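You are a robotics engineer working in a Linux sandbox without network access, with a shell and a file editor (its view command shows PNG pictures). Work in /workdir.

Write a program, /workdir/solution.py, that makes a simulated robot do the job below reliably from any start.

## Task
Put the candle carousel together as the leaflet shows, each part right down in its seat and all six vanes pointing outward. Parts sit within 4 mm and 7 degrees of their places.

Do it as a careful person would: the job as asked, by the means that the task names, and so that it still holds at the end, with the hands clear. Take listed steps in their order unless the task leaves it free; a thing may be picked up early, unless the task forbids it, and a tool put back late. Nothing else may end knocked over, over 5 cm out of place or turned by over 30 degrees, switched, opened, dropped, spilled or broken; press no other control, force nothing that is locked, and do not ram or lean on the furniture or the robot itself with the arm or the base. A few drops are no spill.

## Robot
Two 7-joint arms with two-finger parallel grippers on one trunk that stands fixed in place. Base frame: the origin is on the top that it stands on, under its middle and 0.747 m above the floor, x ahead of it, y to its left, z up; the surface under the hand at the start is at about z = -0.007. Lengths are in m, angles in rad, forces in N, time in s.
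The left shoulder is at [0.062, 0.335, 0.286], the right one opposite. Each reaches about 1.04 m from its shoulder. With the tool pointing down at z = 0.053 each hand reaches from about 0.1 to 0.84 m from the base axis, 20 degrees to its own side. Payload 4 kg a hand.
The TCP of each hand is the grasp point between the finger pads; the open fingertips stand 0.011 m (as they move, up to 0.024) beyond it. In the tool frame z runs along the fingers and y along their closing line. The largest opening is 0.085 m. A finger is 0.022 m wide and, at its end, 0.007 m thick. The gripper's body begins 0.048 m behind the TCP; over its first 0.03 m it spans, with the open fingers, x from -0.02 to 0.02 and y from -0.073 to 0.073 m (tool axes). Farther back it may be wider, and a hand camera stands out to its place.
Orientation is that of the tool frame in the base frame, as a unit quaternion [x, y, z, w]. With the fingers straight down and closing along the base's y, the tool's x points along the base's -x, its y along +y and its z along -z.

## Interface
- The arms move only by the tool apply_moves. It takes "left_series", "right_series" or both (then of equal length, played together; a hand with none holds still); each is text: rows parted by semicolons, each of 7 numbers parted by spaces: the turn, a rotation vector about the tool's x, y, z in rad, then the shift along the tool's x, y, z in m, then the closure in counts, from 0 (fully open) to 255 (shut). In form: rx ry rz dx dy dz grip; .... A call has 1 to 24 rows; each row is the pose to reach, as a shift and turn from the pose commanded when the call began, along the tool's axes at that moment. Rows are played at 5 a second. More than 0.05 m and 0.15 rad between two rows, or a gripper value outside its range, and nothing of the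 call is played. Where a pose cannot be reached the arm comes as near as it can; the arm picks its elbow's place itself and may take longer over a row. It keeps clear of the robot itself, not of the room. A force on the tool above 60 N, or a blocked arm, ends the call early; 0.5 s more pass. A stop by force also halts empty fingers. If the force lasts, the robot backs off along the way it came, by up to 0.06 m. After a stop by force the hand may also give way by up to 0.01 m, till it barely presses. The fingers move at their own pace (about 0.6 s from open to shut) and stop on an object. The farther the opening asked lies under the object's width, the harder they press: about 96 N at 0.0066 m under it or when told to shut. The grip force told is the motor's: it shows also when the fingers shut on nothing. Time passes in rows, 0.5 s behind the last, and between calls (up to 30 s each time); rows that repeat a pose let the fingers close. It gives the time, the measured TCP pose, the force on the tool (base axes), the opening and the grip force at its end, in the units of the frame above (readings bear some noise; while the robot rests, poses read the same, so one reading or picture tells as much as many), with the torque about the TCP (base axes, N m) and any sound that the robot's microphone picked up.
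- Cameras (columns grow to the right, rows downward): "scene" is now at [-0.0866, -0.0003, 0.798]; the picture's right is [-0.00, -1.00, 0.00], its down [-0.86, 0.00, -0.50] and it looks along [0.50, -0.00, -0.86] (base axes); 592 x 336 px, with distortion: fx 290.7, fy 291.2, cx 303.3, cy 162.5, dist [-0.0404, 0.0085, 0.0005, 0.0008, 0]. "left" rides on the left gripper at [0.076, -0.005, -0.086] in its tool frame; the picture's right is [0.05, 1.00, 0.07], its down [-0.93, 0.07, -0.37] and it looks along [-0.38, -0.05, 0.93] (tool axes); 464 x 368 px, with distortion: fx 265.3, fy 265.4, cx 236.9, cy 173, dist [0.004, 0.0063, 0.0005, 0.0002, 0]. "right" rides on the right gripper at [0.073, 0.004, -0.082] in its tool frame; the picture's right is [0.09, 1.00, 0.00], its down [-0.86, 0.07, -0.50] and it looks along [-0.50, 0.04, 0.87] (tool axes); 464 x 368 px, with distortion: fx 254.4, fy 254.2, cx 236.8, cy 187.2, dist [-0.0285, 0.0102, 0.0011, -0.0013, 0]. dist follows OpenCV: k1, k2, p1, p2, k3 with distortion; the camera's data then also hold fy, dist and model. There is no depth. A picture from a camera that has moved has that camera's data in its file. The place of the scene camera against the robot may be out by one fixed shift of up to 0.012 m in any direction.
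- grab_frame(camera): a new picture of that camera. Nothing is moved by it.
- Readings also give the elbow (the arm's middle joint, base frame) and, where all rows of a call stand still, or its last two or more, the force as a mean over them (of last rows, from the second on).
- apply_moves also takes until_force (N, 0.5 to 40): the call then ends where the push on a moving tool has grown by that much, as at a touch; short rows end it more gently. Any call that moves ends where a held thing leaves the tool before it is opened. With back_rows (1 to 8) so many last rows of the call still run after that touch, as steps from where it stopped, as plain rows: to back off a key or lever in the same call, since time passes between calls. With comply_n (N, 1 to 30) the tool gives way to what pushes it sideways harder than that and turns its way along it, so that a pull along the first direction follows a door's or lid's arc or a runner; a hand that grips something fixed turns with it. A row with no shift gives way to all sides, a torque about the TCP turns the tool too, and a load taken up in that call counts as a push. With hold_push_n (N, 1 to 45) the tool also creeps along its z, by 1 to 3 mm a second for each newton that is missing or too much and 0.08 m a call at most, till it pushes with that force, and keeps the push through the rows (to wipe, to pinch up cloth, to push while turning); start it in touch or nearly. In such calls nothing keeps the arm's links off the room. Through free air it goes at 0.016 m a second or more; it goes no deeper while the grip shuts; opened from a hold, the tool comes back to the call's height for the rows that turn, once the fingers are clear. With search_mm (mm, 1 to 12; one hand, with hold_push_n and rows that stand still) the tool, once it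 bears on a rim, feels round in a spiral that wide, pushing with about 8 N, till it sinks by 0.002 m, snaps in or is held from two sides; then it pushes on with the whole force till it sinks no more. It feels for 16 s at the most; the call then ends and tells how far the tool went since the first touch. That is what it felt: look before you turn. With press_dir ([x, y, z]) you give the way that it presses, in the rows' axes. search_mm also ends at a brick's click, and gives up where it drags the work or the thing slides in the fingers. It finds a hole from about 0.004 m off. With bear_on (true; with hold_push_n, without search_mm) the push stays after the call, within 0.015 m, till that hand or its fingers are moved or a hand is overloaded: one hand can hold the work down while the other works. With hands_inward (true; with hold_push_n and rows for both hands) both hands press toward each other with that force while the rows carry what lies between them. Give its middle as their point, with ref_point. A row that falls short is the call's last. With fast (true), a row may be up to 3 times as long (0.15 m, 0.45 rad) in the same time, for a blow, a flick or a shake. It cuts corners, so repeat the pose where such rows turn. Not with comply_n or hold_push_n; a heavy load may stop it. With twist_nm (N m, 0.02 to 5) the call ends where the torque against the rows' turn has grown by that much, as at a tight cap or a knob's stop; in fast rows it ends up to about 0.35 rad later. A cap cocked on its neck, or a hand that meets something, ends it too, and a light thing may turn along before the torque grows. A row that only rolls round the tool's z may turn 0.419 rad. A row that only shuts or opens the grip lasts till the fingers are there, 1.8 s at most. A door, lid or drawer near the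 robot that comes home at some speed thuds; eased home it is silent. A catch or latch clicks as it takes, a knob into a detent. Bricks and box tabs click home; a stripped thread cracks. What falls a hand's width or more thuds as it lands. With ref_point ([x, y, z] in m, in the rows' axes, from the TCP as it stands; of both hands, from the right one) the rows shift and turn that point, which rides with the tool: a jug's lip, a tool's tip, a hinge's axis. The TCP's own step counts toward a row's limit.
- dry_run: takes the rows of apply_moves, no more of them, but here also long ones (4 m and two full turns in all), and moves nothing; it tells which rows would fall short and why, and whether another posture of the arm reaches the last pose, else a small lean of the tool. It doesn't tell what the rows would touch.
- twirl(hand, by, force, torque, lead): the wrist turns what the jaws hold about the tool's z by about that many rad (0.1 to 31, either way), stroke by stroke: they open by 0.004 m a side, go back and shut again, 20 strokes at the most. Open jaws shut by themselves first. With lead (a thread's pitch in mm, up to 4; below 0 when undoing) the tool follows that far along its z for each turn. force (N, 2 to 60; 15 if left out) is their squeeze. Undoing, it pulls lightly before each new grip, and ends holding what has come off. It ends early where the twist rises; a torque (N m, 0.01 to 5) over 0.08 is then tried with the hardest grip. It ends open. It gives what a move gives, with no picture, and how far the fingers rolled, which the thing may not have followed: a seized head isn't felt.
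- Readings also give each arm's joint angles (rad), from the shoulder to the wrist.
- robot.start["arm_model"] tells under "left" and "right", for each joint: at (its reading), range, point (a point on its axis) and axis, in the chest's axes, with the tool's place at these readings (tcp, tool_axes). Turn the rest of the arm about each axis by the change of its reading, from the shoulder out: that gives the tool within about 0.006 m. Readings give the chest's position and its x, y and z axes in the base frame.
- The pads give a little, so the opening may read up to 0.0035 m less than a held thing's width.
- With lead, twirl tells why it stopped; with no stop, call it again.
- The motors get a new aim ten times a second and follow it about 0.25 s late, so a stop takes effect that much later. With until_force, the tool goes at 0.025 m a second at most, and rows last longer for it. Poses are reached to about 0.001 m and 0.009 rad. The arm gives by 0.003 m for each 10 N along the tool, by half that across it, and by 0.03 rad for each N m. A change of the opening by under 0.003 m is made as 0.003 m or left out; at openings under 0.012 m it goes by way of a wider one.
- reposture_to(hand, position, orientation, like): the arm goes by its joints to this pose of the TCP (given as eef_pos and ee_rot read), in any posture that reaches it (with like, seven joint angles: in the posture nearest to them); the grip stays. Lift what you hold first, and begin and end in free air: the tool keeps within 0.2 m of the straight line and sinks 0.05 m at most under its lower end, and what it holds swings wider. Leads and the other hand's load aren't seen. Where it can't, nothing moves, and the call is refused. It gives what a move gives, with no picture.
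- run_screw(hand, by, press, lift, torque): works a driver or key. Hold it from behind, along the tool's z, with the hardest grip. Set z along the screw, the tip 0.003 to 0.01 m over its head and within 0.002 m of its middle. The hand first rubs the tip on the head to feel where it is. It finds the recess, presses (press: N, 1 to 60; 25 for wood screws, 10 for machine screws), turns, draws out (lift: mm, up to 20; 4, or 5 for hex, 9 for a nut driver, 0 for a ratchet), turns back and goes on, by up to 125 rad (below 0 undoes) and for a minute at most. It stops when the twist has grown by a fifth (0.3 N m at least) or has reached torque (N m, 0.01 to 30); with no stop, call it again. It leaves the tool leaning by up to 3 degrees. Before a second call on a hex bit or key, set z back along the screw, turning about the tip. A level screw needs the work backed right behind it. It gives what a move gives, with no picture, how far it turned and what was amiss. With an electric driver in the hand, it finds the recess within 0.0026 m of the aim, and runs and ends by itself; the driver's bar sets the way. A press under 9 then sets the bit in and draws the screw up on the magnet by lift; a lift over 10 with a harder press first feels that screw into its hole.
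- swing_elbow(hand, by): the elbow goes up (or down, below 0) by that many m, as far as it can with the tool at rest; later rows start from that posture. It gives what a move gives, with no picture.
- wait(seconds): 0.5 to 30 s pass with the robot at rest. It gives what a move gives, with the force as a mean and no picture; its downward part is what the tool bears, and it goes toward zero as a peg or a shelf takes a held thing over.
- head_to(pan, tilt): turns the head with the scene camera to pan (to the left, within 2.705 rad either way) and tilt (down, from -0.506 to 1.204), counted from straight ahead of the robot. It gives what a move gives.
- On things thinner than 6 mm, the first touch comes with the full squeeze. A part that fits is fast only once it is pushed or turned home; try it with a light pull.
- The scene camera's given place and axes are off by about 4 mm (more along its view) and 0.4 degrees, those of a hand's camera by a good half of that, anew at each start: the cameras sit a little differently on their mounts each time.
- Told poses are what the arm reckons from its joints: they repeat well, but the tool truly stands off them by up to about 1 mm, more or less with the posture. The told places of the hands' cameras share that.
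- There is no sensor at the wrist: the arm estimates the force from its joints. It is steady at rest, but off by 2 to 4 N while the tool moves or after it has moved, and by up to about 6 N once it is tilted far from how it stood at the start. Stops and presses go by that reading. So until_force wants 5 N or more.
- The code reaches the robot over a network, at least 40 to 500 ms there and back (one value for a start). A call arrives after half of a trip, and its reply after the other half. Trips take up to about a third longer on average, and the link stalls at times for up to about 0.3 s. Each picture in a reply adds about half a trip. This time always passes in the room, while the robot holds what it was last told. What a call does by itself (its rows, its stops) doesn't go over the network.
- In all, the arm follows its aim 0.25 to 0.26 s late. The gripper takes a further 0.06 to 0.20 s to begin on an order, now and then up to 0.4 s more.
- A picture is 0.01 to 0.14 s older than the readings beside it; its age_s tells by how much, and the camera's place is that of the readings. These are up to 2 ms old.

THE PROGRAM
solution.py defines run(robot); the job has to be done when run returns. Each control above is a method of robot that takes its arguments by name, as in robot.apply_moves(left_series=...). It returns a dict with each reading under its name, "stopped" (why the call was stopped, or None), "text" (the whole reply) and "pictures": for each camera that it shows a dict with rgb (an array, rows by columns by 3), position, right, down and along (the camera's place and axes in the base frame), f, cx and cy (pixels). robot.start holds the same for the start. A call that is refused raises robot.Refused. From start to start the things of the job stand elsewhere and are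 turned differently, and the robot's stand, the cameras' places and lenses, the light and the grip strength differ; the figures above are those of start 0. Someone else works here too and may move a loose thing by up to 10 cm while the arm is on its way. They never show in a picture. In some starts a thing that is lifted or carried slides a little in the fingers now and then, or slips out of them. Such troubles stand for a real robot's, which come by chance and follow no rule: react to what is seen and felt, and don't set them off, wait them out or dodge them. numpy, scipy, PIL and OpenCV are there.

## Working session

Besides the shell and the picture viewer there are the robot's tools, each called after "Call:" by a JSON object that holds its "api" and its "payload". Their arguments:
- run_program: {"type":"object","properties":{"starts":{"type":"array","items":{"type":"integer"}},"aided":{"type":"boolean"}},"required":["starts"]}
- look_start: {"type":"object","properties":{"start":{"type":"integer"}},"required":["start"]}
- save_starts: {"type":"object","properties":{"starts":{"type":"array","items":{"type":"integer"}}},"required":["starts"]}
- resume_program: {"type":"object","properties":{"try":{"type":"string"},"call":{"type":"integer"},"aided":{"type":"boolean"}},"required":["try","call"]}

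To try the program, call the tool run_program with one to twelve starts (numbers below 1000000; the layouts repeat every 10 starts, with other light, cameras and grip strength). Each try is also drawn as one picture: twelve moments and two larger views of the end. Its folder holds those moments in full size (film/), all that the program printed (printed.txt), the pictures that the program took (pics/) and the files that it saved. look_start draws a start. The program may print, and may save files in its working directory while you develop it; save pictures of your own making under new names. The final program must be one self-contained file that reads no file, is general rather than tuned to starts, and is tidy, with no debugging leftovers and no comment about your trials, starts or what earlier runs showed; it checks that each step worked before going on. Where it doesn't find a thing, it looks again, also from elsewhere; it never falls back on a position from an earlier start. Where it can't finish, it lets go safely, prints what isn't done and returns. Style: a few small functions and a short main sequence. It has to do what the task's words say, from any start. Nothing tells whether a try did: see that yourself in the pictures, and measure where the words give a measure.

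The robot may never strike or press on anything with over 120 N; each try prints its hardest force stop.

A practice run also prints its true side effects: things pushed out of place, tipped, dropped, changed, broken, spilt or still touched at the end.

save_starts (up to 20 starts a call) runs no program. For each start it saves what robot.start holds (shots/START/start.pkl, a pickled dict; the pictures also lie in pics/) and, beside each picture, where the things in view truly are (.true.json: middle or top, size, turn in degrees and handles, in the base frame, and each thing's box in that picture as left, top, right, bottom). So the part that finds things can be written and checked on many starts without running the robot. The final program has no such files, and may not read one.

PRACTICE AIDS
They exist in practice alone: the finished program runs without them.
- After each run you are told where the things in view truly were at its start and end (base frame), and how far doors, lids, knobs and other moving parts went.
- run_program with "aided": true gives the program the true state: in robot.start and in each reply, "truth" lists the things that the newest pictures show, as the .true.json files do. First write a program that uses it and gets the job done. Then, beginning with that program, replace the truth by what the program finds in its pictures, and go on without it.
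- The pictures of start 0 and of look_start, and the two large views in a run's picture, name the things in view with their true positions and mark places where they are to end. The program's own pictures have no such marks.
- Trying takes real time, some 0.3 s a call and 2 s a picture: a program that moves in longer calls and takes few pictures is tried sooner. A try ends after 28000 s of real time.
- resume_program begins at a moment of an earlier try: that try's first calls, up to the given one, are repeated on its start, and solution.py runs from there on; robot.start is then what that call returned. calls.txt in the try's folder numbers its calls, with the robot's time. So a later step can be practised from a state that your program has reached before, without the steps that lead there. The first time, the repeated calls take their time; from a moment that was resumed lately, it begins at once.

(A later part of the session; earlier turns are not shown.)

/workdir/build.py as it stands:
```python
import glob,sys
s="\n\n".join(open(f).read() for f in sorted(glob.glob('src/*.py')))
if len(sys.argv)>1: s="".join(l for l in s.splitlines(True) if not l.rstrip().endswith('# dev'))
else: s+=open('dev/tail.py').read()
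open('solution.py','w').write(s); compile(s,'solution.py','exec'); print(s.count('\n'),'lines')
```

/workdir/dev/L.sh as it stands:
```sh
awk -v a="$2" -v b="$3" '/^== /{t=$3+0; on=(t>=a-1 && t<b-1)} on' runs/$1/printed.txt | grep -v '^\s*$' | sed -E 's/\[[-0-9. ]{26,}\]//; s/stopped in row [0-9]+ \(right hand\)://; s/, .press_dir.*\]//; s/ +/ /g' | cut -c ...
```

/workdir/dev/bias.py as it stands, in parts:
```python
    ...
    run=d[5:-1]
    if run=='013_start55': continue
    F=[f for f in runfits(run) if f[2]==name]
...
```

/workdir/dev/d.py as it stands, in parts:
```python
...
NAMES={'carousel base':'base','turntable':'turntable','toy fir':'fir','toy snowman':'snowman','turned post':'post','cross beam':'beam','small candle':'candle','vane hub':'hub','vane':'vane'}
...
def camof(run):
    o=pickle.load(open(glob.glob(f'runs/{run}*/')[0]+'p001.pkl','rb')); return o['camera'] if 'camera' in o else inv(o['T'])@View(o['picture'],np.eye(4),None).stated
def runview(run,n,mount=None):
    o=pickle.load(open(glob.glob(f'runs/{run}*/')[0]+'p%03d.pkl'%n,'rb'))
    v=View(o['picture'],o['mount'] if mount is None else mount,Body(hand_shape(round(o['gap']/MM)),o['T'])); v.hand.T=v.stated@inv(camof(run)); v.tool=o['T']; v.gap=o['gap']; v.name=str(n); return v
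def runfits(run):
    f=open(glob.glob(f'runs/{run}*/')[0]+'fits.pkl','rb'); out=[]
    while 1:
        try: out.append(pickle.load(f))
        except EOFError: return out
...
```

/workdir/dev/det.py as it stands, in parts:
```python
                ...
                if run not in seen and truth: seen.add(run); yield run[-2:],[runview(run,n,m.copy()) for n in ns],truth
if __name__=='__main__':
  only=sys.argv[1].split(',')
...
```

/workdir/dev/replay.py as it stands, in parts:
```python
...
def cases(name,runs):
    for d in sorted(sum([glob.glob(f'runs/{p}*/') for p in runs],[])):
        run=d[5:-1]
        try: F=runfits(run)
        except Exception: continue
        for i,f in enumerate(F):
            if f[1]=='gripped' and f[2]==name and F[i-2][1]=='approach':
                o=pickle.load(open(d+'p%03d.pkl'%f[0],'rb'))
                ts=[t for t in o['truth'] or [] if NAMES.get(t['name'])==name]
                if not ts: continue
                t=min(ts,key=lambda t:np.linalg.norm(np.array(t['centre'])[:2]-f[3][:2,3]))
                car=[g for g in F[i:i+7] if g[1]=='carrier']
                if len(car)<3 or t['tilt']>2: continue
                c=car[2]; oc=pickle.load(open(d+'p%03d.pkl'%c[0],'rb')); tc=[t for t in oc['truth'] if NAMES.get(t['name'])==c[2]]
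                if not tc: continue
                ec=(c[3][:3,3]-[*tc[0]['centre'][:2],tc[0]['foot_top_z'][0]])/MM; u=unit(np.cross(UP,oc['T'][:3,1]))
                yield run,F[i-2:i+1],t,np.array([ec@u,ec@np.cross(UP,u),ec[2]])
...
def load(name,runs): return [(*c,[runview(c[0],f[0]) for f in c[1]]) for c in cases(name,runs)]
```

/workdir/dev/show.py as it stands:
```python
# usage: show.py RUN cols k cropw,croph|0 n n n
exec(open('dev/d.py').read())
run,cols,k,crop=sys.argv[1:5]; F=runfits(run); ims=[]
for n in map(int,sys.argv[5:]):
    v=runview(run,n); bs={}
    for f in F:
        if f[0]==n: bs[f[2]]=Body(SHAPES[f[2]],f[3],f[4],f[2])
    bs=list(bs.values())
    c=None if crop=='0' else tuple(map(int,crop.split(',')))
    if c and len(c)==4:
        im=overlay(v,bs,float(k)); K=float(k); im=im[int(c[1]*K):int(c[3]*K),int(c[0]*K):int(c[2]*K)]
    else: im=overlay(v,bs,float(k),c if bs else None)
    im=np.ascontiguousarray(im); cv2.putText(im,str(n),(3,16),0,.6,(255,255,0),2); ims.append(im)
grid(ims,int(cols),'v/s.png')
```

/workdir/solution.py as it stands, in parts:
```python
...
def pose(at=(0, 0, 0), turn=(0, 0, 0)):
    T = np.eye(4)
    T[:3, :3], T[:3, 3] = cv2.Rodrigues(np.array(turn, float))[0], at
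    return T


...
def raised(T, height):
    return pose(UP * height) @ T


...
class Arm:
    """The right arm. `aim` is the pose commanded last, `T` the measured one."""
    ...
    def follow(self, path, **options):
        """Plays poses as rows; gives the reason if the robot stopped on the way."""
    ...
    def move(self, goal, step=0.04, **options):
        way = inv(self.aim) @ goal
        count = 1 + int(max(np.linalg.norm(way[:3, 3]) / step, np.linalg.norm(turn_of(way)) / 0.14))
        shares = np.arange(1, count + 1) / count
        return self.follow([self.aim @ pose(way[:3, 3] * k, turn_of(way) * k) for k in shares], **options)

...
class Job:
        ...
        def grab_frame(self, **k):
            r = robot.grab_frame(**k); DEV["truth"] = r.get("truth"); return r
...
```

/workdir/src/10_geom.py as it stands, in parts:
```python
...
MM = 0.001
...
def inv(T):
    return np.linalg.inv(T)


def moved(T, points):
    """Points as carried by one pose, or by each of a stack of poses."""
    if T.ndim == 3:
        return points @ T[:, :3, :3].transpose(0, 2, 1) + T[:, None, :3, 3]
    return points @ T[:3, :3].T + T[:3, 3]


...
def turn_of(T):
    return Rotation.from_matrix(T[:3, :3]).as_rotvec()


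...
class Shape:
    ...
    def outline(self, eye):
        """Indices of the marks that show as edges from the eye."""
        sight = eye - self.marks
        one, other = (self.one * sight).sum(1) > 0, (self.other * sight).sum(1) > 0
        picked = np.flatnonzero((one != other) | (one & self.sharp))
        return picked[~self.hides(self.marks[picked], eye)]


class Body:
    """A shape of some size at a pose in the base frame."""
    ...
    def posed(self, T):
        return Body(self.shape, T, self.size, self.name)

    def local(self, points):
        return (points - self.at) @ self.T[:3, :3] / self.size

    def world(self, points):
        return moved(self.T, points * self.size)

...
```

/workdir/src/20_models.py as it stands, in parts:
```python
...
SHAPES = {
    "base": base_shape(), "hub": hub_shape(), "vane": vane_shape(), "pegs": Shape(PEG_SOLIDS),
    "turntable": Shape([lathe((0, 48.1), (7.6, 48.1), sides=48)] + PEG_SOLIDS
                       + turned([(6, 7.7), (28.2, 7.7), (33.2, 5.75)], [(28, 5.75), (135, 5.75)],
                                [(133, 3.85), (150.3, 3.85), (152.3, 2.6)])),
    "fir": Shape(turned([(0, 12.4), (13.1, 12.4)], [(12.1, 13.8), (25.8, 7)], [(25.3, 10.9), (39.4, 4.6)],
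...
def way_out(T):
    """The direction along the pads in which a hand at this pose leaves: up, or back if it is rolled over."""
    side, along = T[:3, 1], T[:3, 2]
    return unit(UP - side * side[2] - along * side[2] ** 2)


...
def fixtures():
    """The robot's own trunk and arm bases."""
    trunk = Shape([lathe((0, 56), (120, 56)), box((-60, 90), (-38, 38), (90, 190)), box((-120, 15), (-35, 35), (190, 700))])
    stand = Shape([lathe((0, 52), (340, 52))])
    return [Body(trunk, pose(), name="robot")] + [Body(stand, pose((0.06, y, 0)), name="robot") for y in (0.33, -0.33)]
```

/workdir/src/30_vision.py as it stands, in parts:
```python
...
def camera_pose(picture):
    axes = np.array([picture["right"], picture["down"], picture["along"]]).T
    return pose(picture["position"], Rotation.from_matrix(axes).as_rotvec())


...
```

View /workdir/v/s.png

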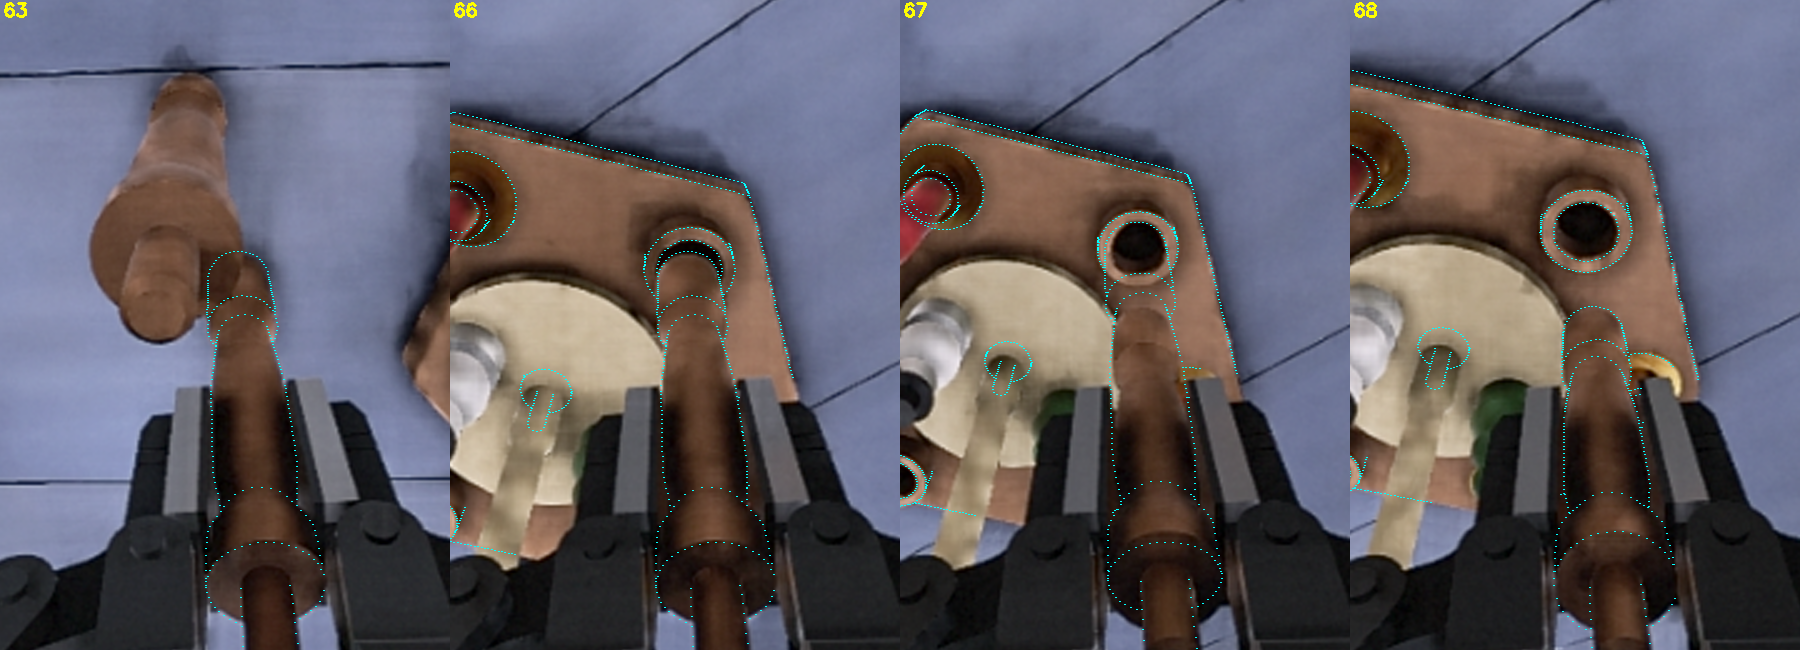

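```bash
cd /workdir && export OMP_NUM_THREADS=1 OPENBLAS_NUM_THREADS=1; bash dev/L.sh 017_start103 1019 2000 150 | grep -v " mv " ; bash dev/L.sh 017_start103 0 345 170 | grep -v " mv \|^found"; bash dev/L.sh 017_start103 830 859 170; echo; bash dev/L.sh 017_start101 778 830 150 | grep -v " mv "
```

```text
== vane 1018.9
 plan [5.2]
 p161 approach vane q 0.69 0.68 [-2. -0.7 -0.1] [-0.2 -0.3 -0. ]
 p162 approach vane q 0.67 0.67 [ 0.1 -0. -0.5] [-0. -0.5 -0. ]
 gap 0.0101 0.0099 Hold(point=(13, 0, 5.6), width=9.6, reach=3.6, slack=8, yaw=0, roll=0)
 p163 gripped vane q 0.00 0.00 [ 0.1 -0.1 0.1] [ 0. 0. -0.]
 p164 in hand vane q 0.88 0.88
 p164 carrier base q 0.56 0.56 [ 0.1 0.3 -0.1] [-0. 0. -0.]
 p165 in hand vane q 0.92 0.92
 p165 carrier hub q 0.53 0.53 [ 0.3 -0.8 0.2] [0.2 0. 0.5]
 p166 in hand vane q 0.90 0.96 SLIDE [ 0.4 1.8 -4.4]
 p166 carrier hub q 0.59 0.59 [ 0. -0.1 -0.3] [ 0.3 -0.1 -0.3]
 PUSH vane 0 [ 0.5 0.5 11.9]
 PUSH vane 1 [-0.9 -0.8 11.6]
 PUSH vane 2 [ 0.5 0.3 11.6]
 PUSH vane 3 [-1. -1.6 12. ]
 PUSH vane 4 [ 0.9 -0.8 11.9]
 PUSH vane 5 [-1. -0.3 12. ]
 PUSH vane 6 [ 0.8 2.5 -4.4]
 p167 seated vane q 0.54 0.54 [-0.2 1.3 -0.1] [-0.7 1.2 -0.5]
== turntable 0.0
calibrated 1.03 [383.44 -80.89 -2.39]
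 plan [2.4]
 p12 approach turntable q 0.65 0.71 [-0.4 -0.1 0.4] [ 0. -0. -2.7]
 p13 approach turntable q 0.67 0.55 [ 0. -0.3 0.3] [ 0. -0. -2.6]
 gap 0.0115 0.0118 Hold(point=(0, 0, 112), width=11.5, reach=16, slack=28, yaw=0, roll=0)
 p14 gripped turntable q 0.00 0.00 [-0.3 -0. 0.1] [-0. -0. -0.1]
 p15 in hand turntable q 0.82 0.82
 p15 carrier base q 0.67 0.67 [ 0.3 -0.1 -0. ] [-0. 0. 0.]
 p16 in hand turntable q 0.93 0.93
 p16 carrier base q 0.00 0.00 [0. 0. 0.] [ 0. -0. -0.]
turntable: the base is not where it was seen
== turntable 147.1
 p17 in hand turntable q 0.85 0.85
 p18 in hand turntable q 0.86 0.86
 p19 in hand turntable q 0.76 0.76
 p20 in hand turntable q 0.86 0.86
 p21 in hand turntable q 0.82 0.82
 p22 in hand turntable q 0.85 0.85
 p23 in hand turntable q 0.91 0.91
 p23 carrier base q 0.58 0.58 [ 0.1 0.4 -0.5] [-0. -0. -0.1]
 p24 in hand turntable q 0.81 0.81
 p24 carrier base q 0.71 0.71 [-0. -0.3 0.1] [-0. -0. 0.1]
 p25 in hand turntable q 0.94 0.94
 p25 carrier base q 0.00 0.00 [0. 0. 0.] [ 0. -0. -0.]
turntable: the base is not where it was seen
== turntable 209.7
 p26 in hand turntable q 0.83 0.83
 p27 in hand turntable q 0.87 0.87
 p28 in hand turntable q 0.76 0.76
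 p29 in hand turntable q 0.86 0.86
 p30 in hand turntable q 0.74 0.74
 p31 in hand turntable q 0.86 0.86
 p32 in hand turntable q 0.91 0.91
 p32 carrier base q 0.56 0.56 [ 0. 0.2 -0.1] [-0. -0. -0.]
 p33 in hand turntable q 0.82 0.82
 p33 carrier base q 0.72 0.72 [-0. -0.5 0.2] [ 0. 0. -0.]
 p34 in hand turntable q 0.90 0.90
 p34 carrier base q 0.01 0.00 [ 6.9 -0.1 -0. ] [-0. 0. 7.2]
turntable: the base is not where it was seen
== turntable 268.2
 p35 in hand turntable q 0.65 0.75 SLIDE [-3.2 4.4 -1.4]
 p36 in hand turntable q 0.71 0.81 SLIDE [-3. 6.2 -0.8]
 p37 in hand turntable q 0.63 0.73 SLIDE [-2.8 5.4 -0.8]
 p38 in hand turntable q 0.69 0.76 SLIDE [-2.8 5.4 -0.8]
 p39 in hand turntable q 0.66 0.73 SLIDE [-4.4 2.2 -2.4]
 p40 in hand turntable q 0.72 0.81 SLIDE [-2.4 6.6 -0.4]
 p41 in hand turntable q 0.66 0.77 SLIDE [-4. 2. -2.2]
 p41 carrier base q 0.56 0.56 [0.2 0.4 0. ] [ 0. -0. 0.]
 p42 in hand turntable q 0.66 0.77 SLIDE [-1. 5.6 -1.4]
 p42 carrier base q 0.72 0.72 [-0.2 -0.2 -0.1] [ 0. -0. 0.]
 p43 in hand turntable q 0.71 0.79 SLIDE [ 2.8 4.8 -2. ]
 p43 carrier base q 0.70 0.00 [-0.4 1.8 0.1] [ 0. 0. -0.2]
 p44 in hand turntable q 0.66 0.80 SLIDE [ 0. 4. -2.4]
 p44 carrier base q 0.66 0.66 [ 0. -1.1 0.6] [0. 0. 0.2]
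 PUSH turntable 0 [-0.2 0.5 0.5]
 p45 seated turntable q 0.65 0.65 [0.1 0.5 0.2] [ 0. -0. -3.1]
== vane 829.6
 plan [6.4]
 mv t=843 [ 597. -295. 252.] e [-0.1 0.6 -0. ] [-0.1 0.1 -0.1] F [-1.7, -0.2, -0.9] gap 85.3 swing 
 p131 approach vane q 0.34 0.69 [-1.3 -0.6 -0. ] [ 1.1 -7.1 -1.4]
 mv t=846 [ 602. -285. 254.] e [-0.1 1.1 -0. ] [-0.1 -0.2 0.1] F [-1.6, 0.9, -1.2] gap 85.3 swing 
 mv t=849 [ 601. -286. 76.] e [-1.1 0.3 -0.2] [-0.1 0.3 0.1] F [-1.3, -0.3, -1.0] gap 25.9 
 p132 approach vane q 0.30 0.27 [-0.1 0.5 -0.4] [-0.8 -1.7 -0.4]
 mv t=852 [ 592. -296. 44.] e [0.6 0.3 0.5] [-0.1 -0.1 0.1] F [-0.9, 0.7, -0.7] gap 25.9 {'until_force': 6} 
 mv t=858 [ 591. -296. 44.] e [-0.2 0.5 0.9] [ 0.1 -0.5 -0.1] F [0.2, 0.2, 0.0] gap 16.9 
 gap 0.0169 0.0099 Hold(point=(13, 0, 5.6), width=9.6, reach=3.6, slack=8, yaw=0, roll=0)
 mv t=859 [ 591. -296. 43.] e [-0.1 0.5 -0.4] [ 0.3 -0.1 -0. ] F [-1.7, 0.9, -1.3] gap 28.8 
vane: the fingers did not get it

== vane 777.5
 plan [3.1 3.4]
 p118 approach vane q 0.56 0.61 [-1.7 -1.6 0.6] [-2.5 1.3 -0.1]
 p119 approach vane q 0.53 0.61 [0.5 0.3 0.5] [ 1.4 -0.1 -0.3]
 gap 0.0095 0.0096 Hold(point=(13, 0, 5.6), width=9.6, reach=3.6, slack=8, yaw=0, roll=0)
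 p120 gripped vane q 0.00 0.00 [0.2 0.2 0.1] [-0.1 0.2 0.6]
 p121 in hand vane q 0.61 0.74 SLIDE [0.4 6. 1. ]
 p121 carrier base q 0.43 0.43 [ 0.6 0.5 -0.2] [ 0. -0. -0.]
 p122 in hand vane q 0.62 0.72 SLIDE [1. 8. 0.]
 p122 carrier hub q 0.48 0.48 [-0.5 -0. -0.1] [ 1.4 0.5 -0.3]
 p123 in hand vane q 0.62 0.74 SLIDE [1. 7.6 0. ]
 p123 carrier hub q 0.59 0.59 [-0.5 0.4 -0.2] [0.3 0.6 0.3]
 PUSH vane 0 [ 0. 1. -4.7]
 p124 in hand vane q 0.62 0.73 SLIDE [0. 2.6 2.6]
 p124 carrier hub q 0.60 0.60 [-0.2 -0.1 0. ] [-0.2 -0.1 0.3]
 p125 in hand vane q 0.60 0.70 SLIDE [0.6 2.2 3. ]
 p125 carrier hub q 0.60 0.60 [ 0. -0.1 0. ] [-0.1 -0.4 -0.1]
 PUSH vane 0 [0.9 0.2 1.7]
 p126 seated vane q 0.55 0.55 [ 0.3 -0.2 -0.1] [-1.5 -0.4 -0.2]
```

View /workdir/runs/017_start103/film.png

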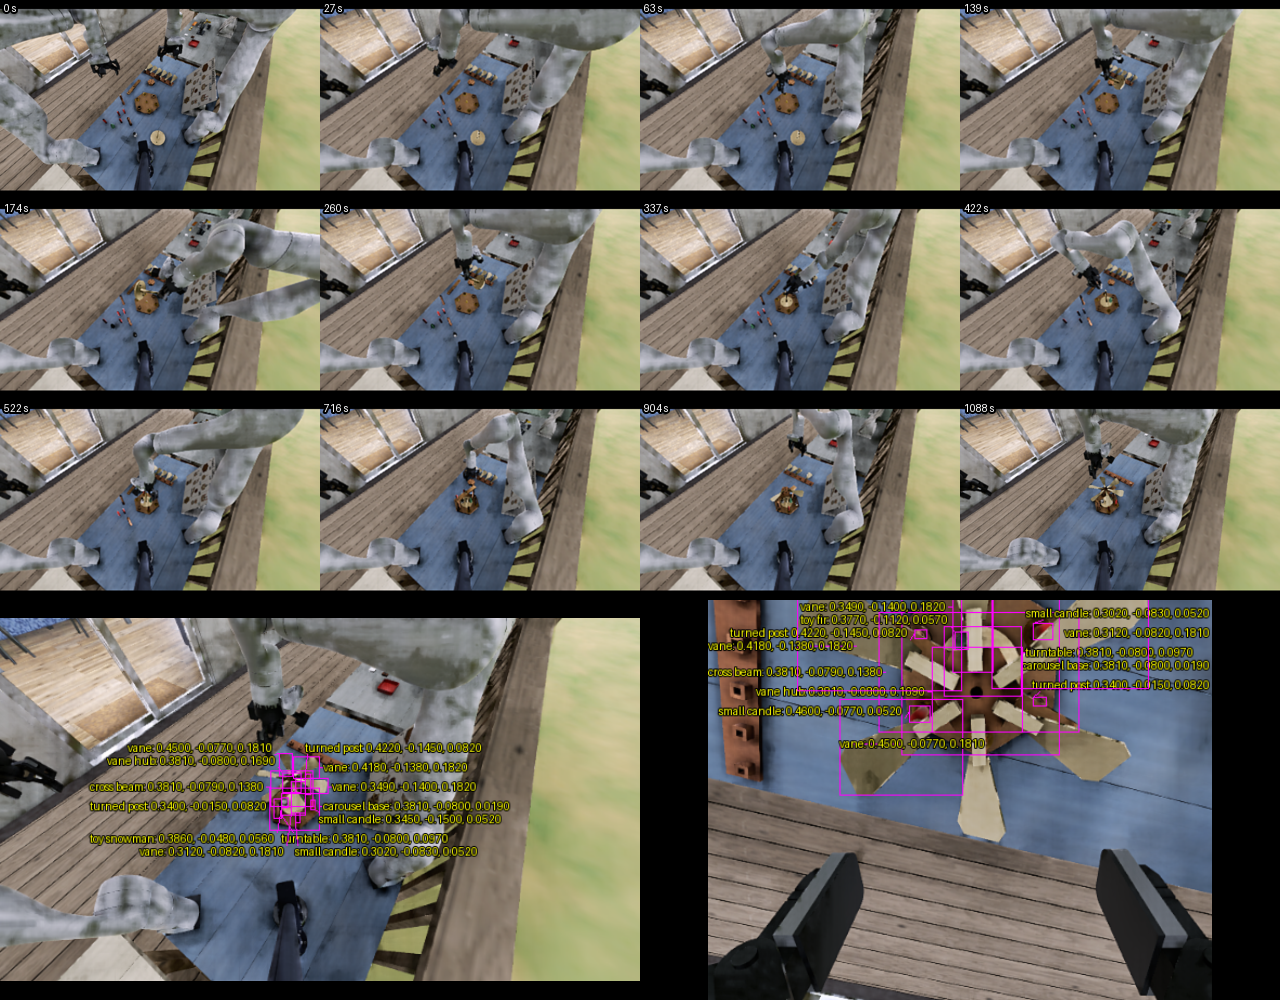

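```bash
cd /workdir && export OMP_NUM_THREADS=1 OPENBLAS_NUM_THREADS=1; grep "^found" runs/017_start103/printed.txt | head -12 | cut -c1-250; cat > /tmp/t.py <<'E'
exec(open('dev/d.py').read())
run='017_start103'; F=runfits(run)
for n in (16,43):
    v=runview(run,n); bs={f[2]:Body(SHAPES[f[2]],f[5],f[4],f[2]) for f in F if f[0]==n}
    b=bs['base']; print(n,len(b.shape.outline(b.local(v.eye))),len(v.outline(b)[0]),len(v.outline(b,[bs['turntable']])[0]),[len(v.outline(b,[x])[0]) for x in fixtures()], v.eye)
E
python /tmp/t.py; python dev/show.py 017_start103 3 1.2 0 16 43 44 131 132 166
```

```text
found base [388. -77.  -3.][0.75 0.26]0
found leaflet [ 436. -425.    1.][0.49 0.64]0
found turntable [  97. -104.   -3.][0.78 0.65]0
found vane [ 536. -329.   22.][0.8  0.61]3 [ 697. -175.   22.][0.71 0.72]3 [ 657. -213.   22.][0.69 0.69]3 [ 576. -290.   22.][0.7  0.68]3 [ 616. -252.   22.][0.69 0.64]3 [ 737. -137.   22.][0.66 0.67]3
found rack [ 661. -233.   -2.][0.67 0.41]0
found beam [574.   1.  -3.][0.78 0.74]0 [550.   5.  20.][0.51 0.27]90
found hub [ 585. -160.   -3.][0.75 0.79]0
found candle [259. 132.  -3.][0.63 0.76]0 [330. 102.  -3.][0.59 0.74]0 [320. 143.  -3.][0.59 0.72]0 [279. 244.  -3.][0.58 0.69]0
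found post [415. 104.  -3.][0.65 0.49]0 [228.  67.  -3.][0.63 0.47]0
found fir [237. 193.  -3.][0.6  0.38]0
found snowman [143.  45.  -2.][0.64 0.59]0
found leaflet [ 488. -413.   -3.][0.47 0.06]0
16 1447 384 1 [384, 384, 384] [ 0.38 -0.19  0.18]
43 1449 390 7 [390, 390, 390] [ 0.38 -0.2   0.19]
```

View /workdir/v/s.png

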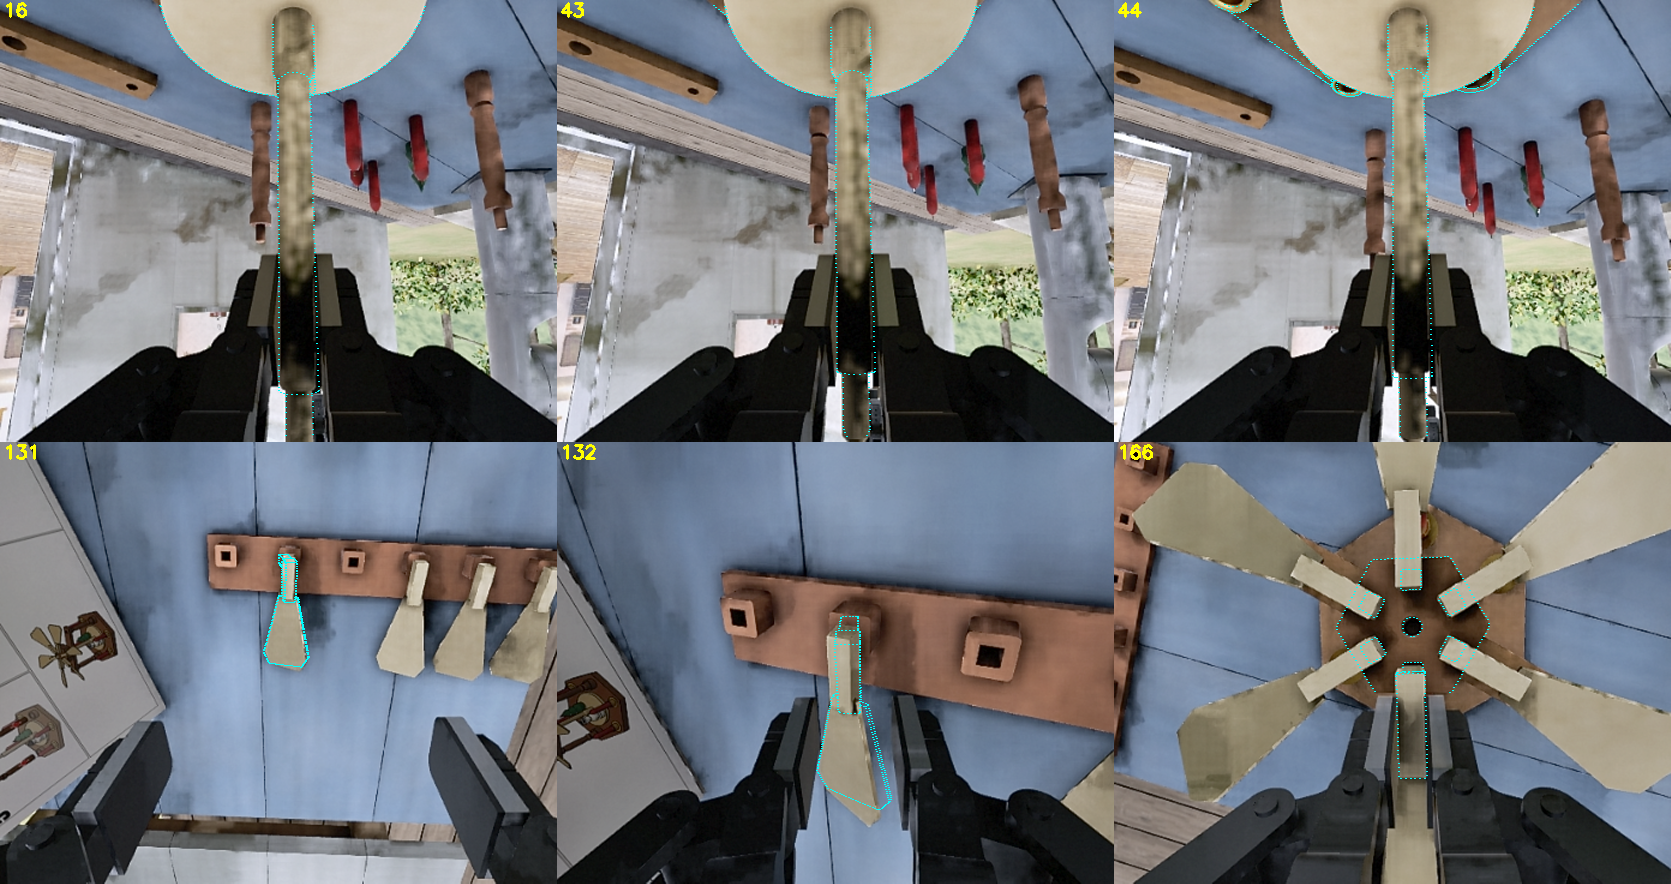

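```bash
cd /workdir && export OMP_NUM_THREADS=1 OPENBLAS_NUM_THREADS=1; cat > dev/slides.py <<'E'
exec(open('dev/d.py').read())
def true_of(o,name,c):
    ts=[t for t in o['truth'] or [] if NAMES.get(t['name'])==name]
    t=min(ts,key=lambda t:np.linalg.norm(t['centre']-c),default=None)
    return t if t and np.linalg.norm(t['centre']-c)<0.03 else None
def mid(b): return b.world((b.shape.corners.min(0)+b.shape.corners.max(0))/2)
def episodes(runs):
    out=[]
    for d in sorted(sum([glob.glob(f'runs/{p}*/') for p in runs],[])):
        run=d[5:-1]; ep=None
        if run=='013_start55': continue
        for n,what,name,T,size,before in runfits(run):
            if what not in('gripped','in hand'): continue
            o=pickle.load(open(d+'p%03d.pkl'%n,'rb')); b=Body(SHAPES[name],T,size,name); t=true_of(o,name,mid(b))
            H=camera_pose(o['picture'])@inv(camof(run))
            if what=='gripped':
                ep=dict(run=run,n=n,name=name,T=T,size=size,H=H,t=t,looks=[]) if t else None
                if ep: out.append(ep)
            elif ep and t:
                carry=H@inv(ep['H']); side=H[:3,1]; down=-way_out(H); ax=np.c_[np.cross(down,side),down,side]
                true=(t['centre']-moved(carry,np.array(ep['t']['centre'])))@ax/MM
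                est=(mid(b)-mid(b.posed(carry@ep['T'])))@ax/MM
                tilt0=np.degrees(np.arccos((carry@ep['T'])[2,2].clip(-1,1)))
                ep['looks'].append(dict(n=n,true=true,est=est,dtilt=t['tilt']-tilt0,rot=np.degrees(turn_of(T@inv(carry@ep['T'])))@side,t=t))
    return out
if __name__=='__main__' and sys.argv[0].endswith('slides.py'):
    E=episodes(['011','013','016','017']); pickle.dump(E,open('/tmp/eps.pkl','wb')); print(len(E))
    for e in E:
        if any(np.linalg.norm(l['true'][:2])>2.0 or np.linalg.norm(l['est'])>1 for l in e['looks']):
            print(e['run'][:3],e['run'][9:],e['name'],e['n'],' | '.join('%.0f,%.0f,t%.0f/%.0f,%.0f,r%.0f'%(*l['true'][:2],l['dtilt'],*l['est'][:2],l['rot']) for l in e['looks'][:6]).replace('-0,','0,').replace('-0','0'))
E
python dev/slides.py
```

```text
460
011 47 turntable 14 0,3,t-4/1,3,r-3 | 1,2,t-2/2,2,r-3 | 1,2,t-2/1,2,r-3 | 1,2,t-3/1,2,r-3
011 47 fir 22 0,-2,t2/0,-2,r0 | -1,-2,t0/0,-2,r1 | -1,-3,t0/-1,-2,r0 | -1,-3,t2/0,-2,r1 | -2,-3,t0/-1,-2,r1
011 47 candle 44 0,0,t0/0,0,r0 | 0,0,t0/0,0,r0 | 0,1,t0/0,0,r0 | 1,0,t0/1,-1,r-4
011 47 candle 52 -1,1,t1/0,0,r0 | -1,1,t0/0,1,r0 | 0,2,t0/0,0,r0 | 0,1,t0/1,0,r-4
011 47 candle 60 0,0,t0/0,0,r0 | 0,0,t0/0,0,r0 | 0,0,t0/0,0,r0 | 1,0,t0/1,-1,r-4
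011 47 vane 136 0,3,t4/0,0,r0 | 0,3,t3/0,0,r0 | 0,4,t3/-1,2,r3 | 0,4,t-3/0,0,r0
011 49 fir 22 -1,0,t0/0,0,r0 | -1,0,t0/0,0,r0 | -1,0,t0/0,0,r0 | -1,0,t1/0,0,r0 | -2,0,t3/0,0,r-1
011 49 candle 39 1,0,t0/0,0,r0 | 0,0,t0/0,0,r0 | 1,1,t0/0,0,r0 | 0,0,t0/0,-1,r-5
011 49 candle 63 0,0,t0/0,0,r0 | 1,0,t0/0,0,r0 | 1,0,t0/0,0,r0 | 0,0,t0/1,0,r-2
011 50 fir 31 -1,0,t0/0,0,r0 | 0,1,t0/0,0,r0 | 1,0,t0/0,0,r0 | 0,1,t2/-1,0,r-2
011 50 candle 68 1,0,t0/0,0,r0 | 1,0,t0/0,0,r0 | 0,0,t0/0,0,r0 | 1,0,t0/1,-1,r-5
011 50 beam 100 1,3,t0/0,3,r0 | 1,4,t0/0,3,r0 | 0,3,t0/0,3,r0 | 0,3,t0/0,3,r0
011 50 vane 157 -1,4,t4/0,2,r0 | -2,4,t3/0,2,r1 | -1,4,t0/-1,3,r3 | 0,4,t-3/2,-2,r0
011 51 candle 39 0,1,t0/0,0,r0 | 0,1,t0/0,0,r0 | -1,1,t0/0,2,r0 | 0,2,t0/0,0,r0
011 51 candle 63 0,0,t0/0,0,r0 | 1,0,t0/0,0,r0 | 0,-1,t0/0,0,r0 | 0,0,t0/0,-1,r-4
011 51 beam 87 0,3,t0/0,3,r0 | -1,2,t0/0,3,r0 | 0,3,t0/0,3,r0 | -1,3,t0/0,3,r-1
011 51 vane 112 -1,0,t1/0,0,r0 | -1,0,t1/0,0,r0 | -1,-1,t0/1,1,r-2 | -1,0,t0/0,0,r0
011 51 vane 136 -1,3,t2/0,0,r0 | -2,3,t1/0,0,r0 | -2,2,t1/0,0,r0 | -2,3,t1/2,-1,r0
011 52 candle 39 0,1,t0/0,0,r0 | -1,0,t0/0,0,r0 | 0,0,t0/0,0,r0 | 0,1,t0/1,0,r-2
011 52 candle 47 0,0,t0/0,0,r0 | 0,1,t0/0,0,r0 | 0,0,t0/0,0,r0 | 0,0,t0/1,0,r-3
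011 52 beam 87 -3,0,t0/0,0,r0 | -3,0,t0/0,0,r0 | -3,0,t1/0,0,r0 | -3,-1,t1/0,0,r0
011 52 vane 120 -1,-1,t1/0,0,r0 | -2,0,t1/0,0,r0 | -2,0,t1/0,0,r0 | -2,-1,t0/0,0,r0
011 52 vane 144 -1,0,t1/0,0,r0 | -2,0,t0/0,0,r0 | -2,0,t1/0,0,r0 | -2,0,t0/0,0,r0
011 53 vane 120 0,1,t2/0,0,r0 | 0,0,t1/0,0,r0 | 0,1,t1/0,0,r0 | 0,2,t-1/2,2,r1
011 53 vane 136 -1,0,t1/0,0,r0 | -2,0,t0/0,0,r0 | -2,0,t1/0,0,r0 | -1,0,t1/0,0,r0
011 54 fir 22 -1,-2,t0/0,-1,r0 | -3,-1,t0/0,-1,r0 | -3,-1,t0/0,0,r0 | -2,-1,t0/-1,-1,r0
011 54 candle 46 1,0,t-1/0,0,r0 | 0,1,t0/0,0,r0 | 0,0,t0/0,0,r0 | 0,0,t0/1,-1,r-3
011 54 candle 62 0,0,t0/0,0,r0 | 0,0,t0/0,0,r0 | 0,1,t0/0,0,r0 | 0,0,t0/-3,0,r4
011 54 post 78 0,-3,t0/0,-2,r0 | 0,-3,t0/0,-2,r0 | 0,-2,t0/0,-2,r0 | 0,-2,t0/0,-2,r0
011 55 candle 39 0,-1,t0/0,0,r0 | 0,0,t0/0,0,r0 | 1,0,t0/0,0,r0 | 1,0,t0/0,-1,r-3
011 55 candle 55 1,0,t0/0,0,r0 | 1,0,t0/0,0,r0 | 1,0,t0/0,0,r0 | 0,-1,t0/1,-2,r-10
011 56 fir 30 0,0,t0/0,0,r0 | 1,0,t0/-5,-1,r0 | 0,0,t0/0,0,r0 | 0,1,t0/-6,-2,r0
011 56 candle 58 1,0,t0/0,0,r0 | 0,1,t0/0,0,r0 | 0,0,t0/0,0,r0 | 1,0,t0/1,0,r-4
011 56 post 82 1,0,t0/0,0,r0 | 0,0,t0/0,0,r0 | 0,0,t0/0,0,r0 | 0,0,t0/1,-1,r-2
011 58 candle 39 1,0,t0/0,0,r0 | 0,0,t0/0,0,r0 | 1,1,t0/0,0,r0 | 0,1,t0/0,-1,r-4
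013 1005 hub 87 1,3,t-1/0,3,r0 | 0,3,t-1/0,3,r0 | 0,2,t0/0,3,r0
013 1005 vane 115 0,3,t3/-1,3,r4 | 1,3,t-3/1,4,r4 | 0,3,t-2/0,3,r4
013 1025 vane 135 -1,3,t3/0,0,r0 | 0,3,t3/0,0,r0 | 0,3,t3/0,0,r0
013 54 snowman 28 0,-1,t0/0,0,r0 | 0,1,t0/1,1,r0 | 0,1,t0/0,1,r1 | -1,1,t1/0,1,r0 | -1,0,t0/1,1,r0
013 58 fir 21 1,0,t0/0,0,r0 | 1,0,t0/0,0,r0 | 0,1,t0/1,1,r1
013 58 vane 102 0,0,t0/2,0,r-2 | 0,1,t3/-1,2,r2 | 0,2,t-1/0,0,r0
016 54 vane 99 0,0,t0/0,0,r0 | -1,0,t0/0,0,r0 | -1,4,t2/-1,4,r4
017 100 candle 42 2,0,t-1/0,0,r0 | 2,0,t0/0,0,r0 | 2,0,t0/0,0,r0
017 100 vane 92 2,-1,t2/0,0,r0 | 2,0,t0/0,0,r0 | 1,0,t0/0,0,r0
017 100 vane 106 2,-1,t2/0,0,r0 | 2,-1,t1/0,0,r0 | 2,-1,t1/0,0,r0
017 100 vane 120 1,1,t0/1,1,r-1 | 1,1,t0/0,0,r0 | 1,0,t1/0,0,r0
017 101 snowman 28 0,0,t0/0,0,r0 | -1,0,t0/0,0,r0 | 0,0,t0/1,0,r1
017 101 candle 49 0,1,t0/0,2,r0 | 0,2,t0/0,3,r0 | 0,3,t0/0,3,r0
017 101 vane 120 0,3,t3/0,7,r1 | 1,3,t3/1,8,r0 | 0,4,t2/1,8,r0 | 0,4,t1/-1,4,r3 | 0,4,t-2/0,4,r3
017 103 turntable 14 0,0,t0/0,0,r0 | -1,0,t0/0,0,r0 | 0,0,t0/0,0,r0 | 0,0,t0/0,0,r0 | 1,0,t0/0,0,r0 | 0,0,t0/0,0,r0
017 103 candle 76 -1,1,t0/0,0,r0 | 0,2,t0/0,1,r0 | -1,2,t0/0,0,r0
017 103 beam 104 0,0,t0/0,0,r0 | 0,0,t0/0,0,r0 | 0,4,t0/0,3,r0
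017 104 vane 108 -1,3,t3/0,0,r0 | 0,3,t1/0,3,r4 | 0,3,t-3/0,0,r0
017 105 post 70 0,2,t0/0,2,r0 | 0,5,t0/0,4,r0 | 0,4,t0/0,4,r0
017 105 vane 127 -1,-1,t0/0,0,r0 | -1,-1,t0/0,0,r0 | -1,-1,t0/2,-1,r0
017 114 post 63 -1,0,t0/0,0,r0 | 0,0,t0/0,0,r0 | 0,0,t0/0,0,r0 | 7,-1,t10/-2,3,r6 | 7,-3,t10/5,-4,r-10
017 114 vane 220 0,0,t0/0,0,r0 | 0,0,t0/0,0,r0 | 0,0,t0/0,0,r0 | 1,0,t0/0,0,r0 | 0,0,t0/0,0,r0 | 1,0,t-1/0,0,r0
017 115 post 63 1,2,t1/1,2,r-1 | 0,2,t0/0,1,r0 | 1,2,t0/0,1,r0
```

```bash
cd /workdir && grep -n "grab_frame" runs/017_start114/calls.txt | sed -n '66p'; awk '/grab_frame/{n++} n==66' runs/017_start114/calls.txt | head -6 | cut -c1-250; python build.py; cat >> solution.py <<'E'

def _run(robot):
    arm = Arm.__new__(Arm); arm.robot, arm.reply, arm.closure = robot, robot.start, 255; arm.aim = arm.T
    top = arm.aim
    def tell(w):
        t = min((t for t in robot.grab_frame(camera="right")["truth"] if "post" in t["name"]), key=lambda t: -t["centre"][2])
        print("RESULT", w, t["tilt"], np.round((t["centre"] - arm.T[:3, 3]) @ top[:3, :3] / MM, 1), round(arm.T[2, 3] / MM, 1), arm.reply["right_contact_force"], arm.reply["clock"])
    tell("start")
    top = top @ pose((-1.5 * MM, 0, 0))
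    arm.move(top)
    for step, force in ((0.7, 5), (1.5, 6), (40, 7)):
        for k in range(4):
            arm.move(raised(top, -14 * MM), step=step * MM, until_force=force)
            f = arm.reply["right_contact_force"]
            arm.follow([raised(arm.aim, 3 * MM), raised(top, -2 * MM)])
            tell((step, force, f))
dev_move = lambda *a: None
E
```

```text
218:218 444.8 s grab_frame
218 444.8 s grab_frame
219 446.5 s apply_moves
220 448.0 s apply_moves
221 449.2 s apply_moves
222 450.5 s apply_moves
223 451.6 s apply_moves
1232 lines
```

Call:
{"api": "resume_program", "payload": {"try": "017_start114", "call": 219, "aided": true}}

```text
start 114: the program ran to its end; ended at 492 s after 38 calls; force stops 0; side effects: cc post1 is still touched; picture: runs/019_start114/film.png
truly, at the start (base frame, m): carousel base middle [0.449, -0.05, 0.013], turned 154.0 degrees; turntable middle [0.155, -0.133, 0.068], turned -155.0 degrees; toy fir middle [0.187, 0.209, 0.022], turned -134.0 degrees; toy snowman middle [0.281, 0.182, 0.02], turned -28.0 degrees; turned post middle [0.332, 0.051, 0.056], turned 113.0 degrees; turned post middle [0.356, 0.101, 0.056], turned 126.0 degrees; cross beam middle [0.527, 0.083, -0.002], turned -36.0 degrees; small candle middle [0.431, 0.192, 0.026], turned 134.0 degrees; small candle middle [0.373, 0.134, 0.026], turned 110.0 degrees; small candle middle [0.314, 0.217, 0.026], turned 176.0 degrees; small candle middle [0.23, 0.202, 0.026], turned 158.0 degrees; vane hub middle [0.661, -0.071, 0.004], turned -1.0 degrees; vane middle [0.879, -0.235, -0.001], turned -80.0 degrees; vane middle [0.735, -0.175, 0.014], turned -39.0 degrees; vane middle [0.701, -0.217, 0.014], turned -39.0 degrees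; vane middle [0.667, -0.258, 0.014], turned -39.0 degrees
truly, at the end (base frame, m): carousel base middle [0.446, -0.049, 0.013], turned 153.0 degrees; turntable middle [0.446, -0.049, 0.088], turned 157.0 degrees; toy fir middle [0.435, -0.078, 0.05], turned -131.0 degrees; toy snowman middle [0.458, -0.02, 0.048], turned 145.0 degrees; turned post middle [0.512, -0.083, 0.091], turned 81.0 degrees; turned post middle [0.356, 0.101, 0.056], turned 126.0 degrees; cross beam middle [0.527, 0.083, -0.002], turned -36.0 degrees; small candle middle [0.382, -0.091, 0.045], turned 73.0 degrees; small candle middle [0.442, 0.027, 0.045], turned 157.0 degrees; small candle middle [0.51, -0.007, 0.045], turned 120.0 degrees; small candle middle [0.451, -0.125, 0.045], turned 41.0 degrees; vane hub middle [0.661, -0.071, 0.004], turned -1.0 degrees; vane middle [0.879, -0.235, -0.001], turned -80.0 degrees; vane middle [0.735, -0.175, 0.014], turned -39.0 degrees; vane middle [0.701, -0.217, 0.014], turned -39.0 degrees; vane middle [0.667, -0.258, 0.014], turned -39.0 degrees
```

```bash
cd /workdir && grep -v '^\s*$' runs/019_start114/printed.txt | head -30
```

```text
RESULT start 0 [-0.9  0.8 31.8] 124.8 [-0.4, -0.6, 2.2] 446.5
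RESULT (0.7, 5, [0.7, 1.3, 1.8]) 0 [-0.9  0.2 32.3] 122.3 [0.7, -0.5, -1.8] 451.7
RESULT (0.7, 5, [0.4, -0.4, 2.7]) 0 [-0.6  0.4 32.5] 122.5 [-0.2, -1.1, -0.4] 455.5
RESULT (0.7, 5, [1.5, 1.6, 1.0]) 1 [-0.1  0.7 32.8] 122.8 [-0.4, 0.5, -0.9] 459.9
RESULT (0.7, 5, [0.3, -0.4, 2.2]) 1 [-0.1  0.8 32.2] 123.2 [-0.1, 1.2, -2.5] 464.6
RESULT (1.5, 6, [-0.5, 0.5, 2.9]) 1 [-0.6  0.6 32.4] 123.4 [-0.1, 0.6, 0.2] 467.8
RESULT (1.5, 6, [0.3, -0.2, 1.3]) 1 [-0.3  0.9 32.8] 123.8 [1.4, 0.1, -1.9] 472.0
RESULT (1.5, 6, [-1.0, 1.1, 1.4]) 1 [ 0.3 -0.3 31.6] 122.6 [0.3, 2.5, -2.2] 476.3
RESULT (1.5, 6, [0.0, 1.1, 3.2]) 1 [-0.7  0.5 33. ] 123.0 [0.1, 0.5, 0.5] 480.2
RESULT (40, 7, [-1.2, 0.2, 0.8]) 1 [-0.6  0.1 32.6] 123.6 [-0.1, 1.6, -1.5] 483.1
RESULT (40, 7, [-0.9, -0.2, 2.1]) 1 [-0.2  0.2 32.2] 123.2 [-0.4, 2.9, -2.3] 485.9
RESULT (40, 7, [-0.3, -0.7, 1.7]) 1 [-0.7  0.3 31.9] 122.9 [0.2, -0.6, -0.6] 488.8
RESULT (40, 7, [-0.7, -0.5, 1.3]) 1 [-0.5  0.4 32.5] 123.5 [-0.7, -0.7, -1.5] 491.6
```

```bash
cd /workdir && python build.py; cat >> solution.py <<'E'

def _run(robot):
    arm = Arm.__new__(Arm); arm.robot, arm.reply, arm.closure = robot, robot.start, 255; arm.aim = arm.T
    top = arm.aim
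    def tell(w):
        tr = robot.grab_frame(camera="right")["truth"]
        t = min((t for t in tr if "post" in t["name"]), key=lambda t: -t["centre"][2]); b = [t for t in tr if "base" in t["name"]][0]
        cs = np.array([t["centre"] for t in tr if "candle" in t["name"]]); a = np.radians(b["yaw"])
        s = np.array(b["centre"]) - 0.0743 * np.array([np.cos(a), np.sin(a), 0])
        print("RESULT", w, "tilt", t["tilt"], np.round((t["centre"] - arm.T[:3, 3]) @ top[:3, :3] / MM, 1), "off", np.round((t["centre"] - s) @ top[:3, :2] / MM, 1), b["centre"], b["yaw"])
        return (t["centre"] - s) * [1, 1, 0]
    for step, force, off in ((1, 6, 2.5), (1, 6, 3.5), (1, 6, 4.5), (40, 7, 2.5), (40, 7, 3.5), (40, 7, 4.5)):
        top = pose(-tell("start")) @ arm.T @ pose((-off * MM, 0, 0)); top[2, 3] = 0.1248
        arm.move(top)
        for k in range(3):
            arm.move(raised(top, -20 * MM), step=step * MM, until_force=force)
            z = round(arm.T[2, 3] / MM, 1)
            arm.follow([raised(arm.aim, 3 * MM), raised(top, -2 * MM)])
            tell((step, force, off, z))
dev_move = lambda *a: None
E
```

```text
1232 lines
```

Call:
{"api": "resume_program", "payload": {"try": "017_start114", "call": 219, "aided": true}}

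```text
start 114: the program ran to its end; ended at 526 s after 66 calls; force stops 0; side effects: cc post1 is still touched; picture: runs/020_start114/film.png
truly, at the start (base frame, m): carousel base middle [0.449, -0.05, 0.013], turned 154.0 degrees; turntable middle [0.155, -0.133, 0.068], turned -155.0 degrees; toy fir middle [0.187, 0.209, 0.022], turned -134.0 degrees; toy snowman middle [0.281, 0.182, 0.02], turned -28.0 degrees; turned post middle [0.332, 0.051, 0.056], turned 113.0 degrees; turned post middle [0.356, 0.101, 0.056], turned 126.0 degrees; cross beam middle [0.527, 0.083, -0.002], turned -36.0 degrees; small candle middle [0.431, 0.192, 0.026], turned 134.0 degrees; small candle middle [0.373, 0.134, 0.026], turned 110.0 degrees; small candle middle [0.314, 0.217, 0.026], turned 176.0 degrees; small candle middle [0.23, 0.202, 0.026], turned 158.0 degrees; vane hub middle [0.661, -0.071, 0.004], turned -1.0 degrees; vane middle [0.879, -0.235, -0.001], turned -80.0 degrees; vane middle [0.735, -0.175, 0.014], turned -39.0 degrees; vane middle [0.701, -0.217, 0.014], turned -39.0 degrees; vane middle [0.667, -0.258, 0.014], turned -39.0 degrees
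truly, at the end (base frame, m): carousel base middle [0.446, -0.05, 0.013], turned 153.0 degrees; turntable middle [0.446, -0.049, 0.088], turned 157.0 degrees; toy fir middle [0.435, -0.079, 0.05], turned -131.0 degrees; toy snowman middle [0.459, -0.021, 0.048], turned 145.0 degrees; turned post middle [0.507, -0.087, 0.091], turned 83.0 degrees; turned post middle [0.356, 0.101, 0.056], turned 126.0 degrees; cross beam middle [0.527, 0.083, -0.002], turned -36.0 degrees; small candle middle [0.382, -0.091, 0.045], turned 73.0 degrees; small candle middle [0.442, 0.027, 0.045], turned 156.0 degrees; small candle middle [0.511, -0.008, 0.045], turned 119.0 degrees; small candle middle [0.451, -0.126, 0.045], turned 41.0 degrees; vane hub middle [0.661, -0.071, 0.004], turned -1.0 degrees; vane middle [0.879, -0.235, -0.001], turned -80.0 degrees; vane middle [0.735, -0.175, 0.014], turned -39.0 degrees; vane middle [0.701, -0.217, 0.014], turned -39.0 degrees; vane middle [0.667, -0.258, 0.014], turned -39.0 degrees
```

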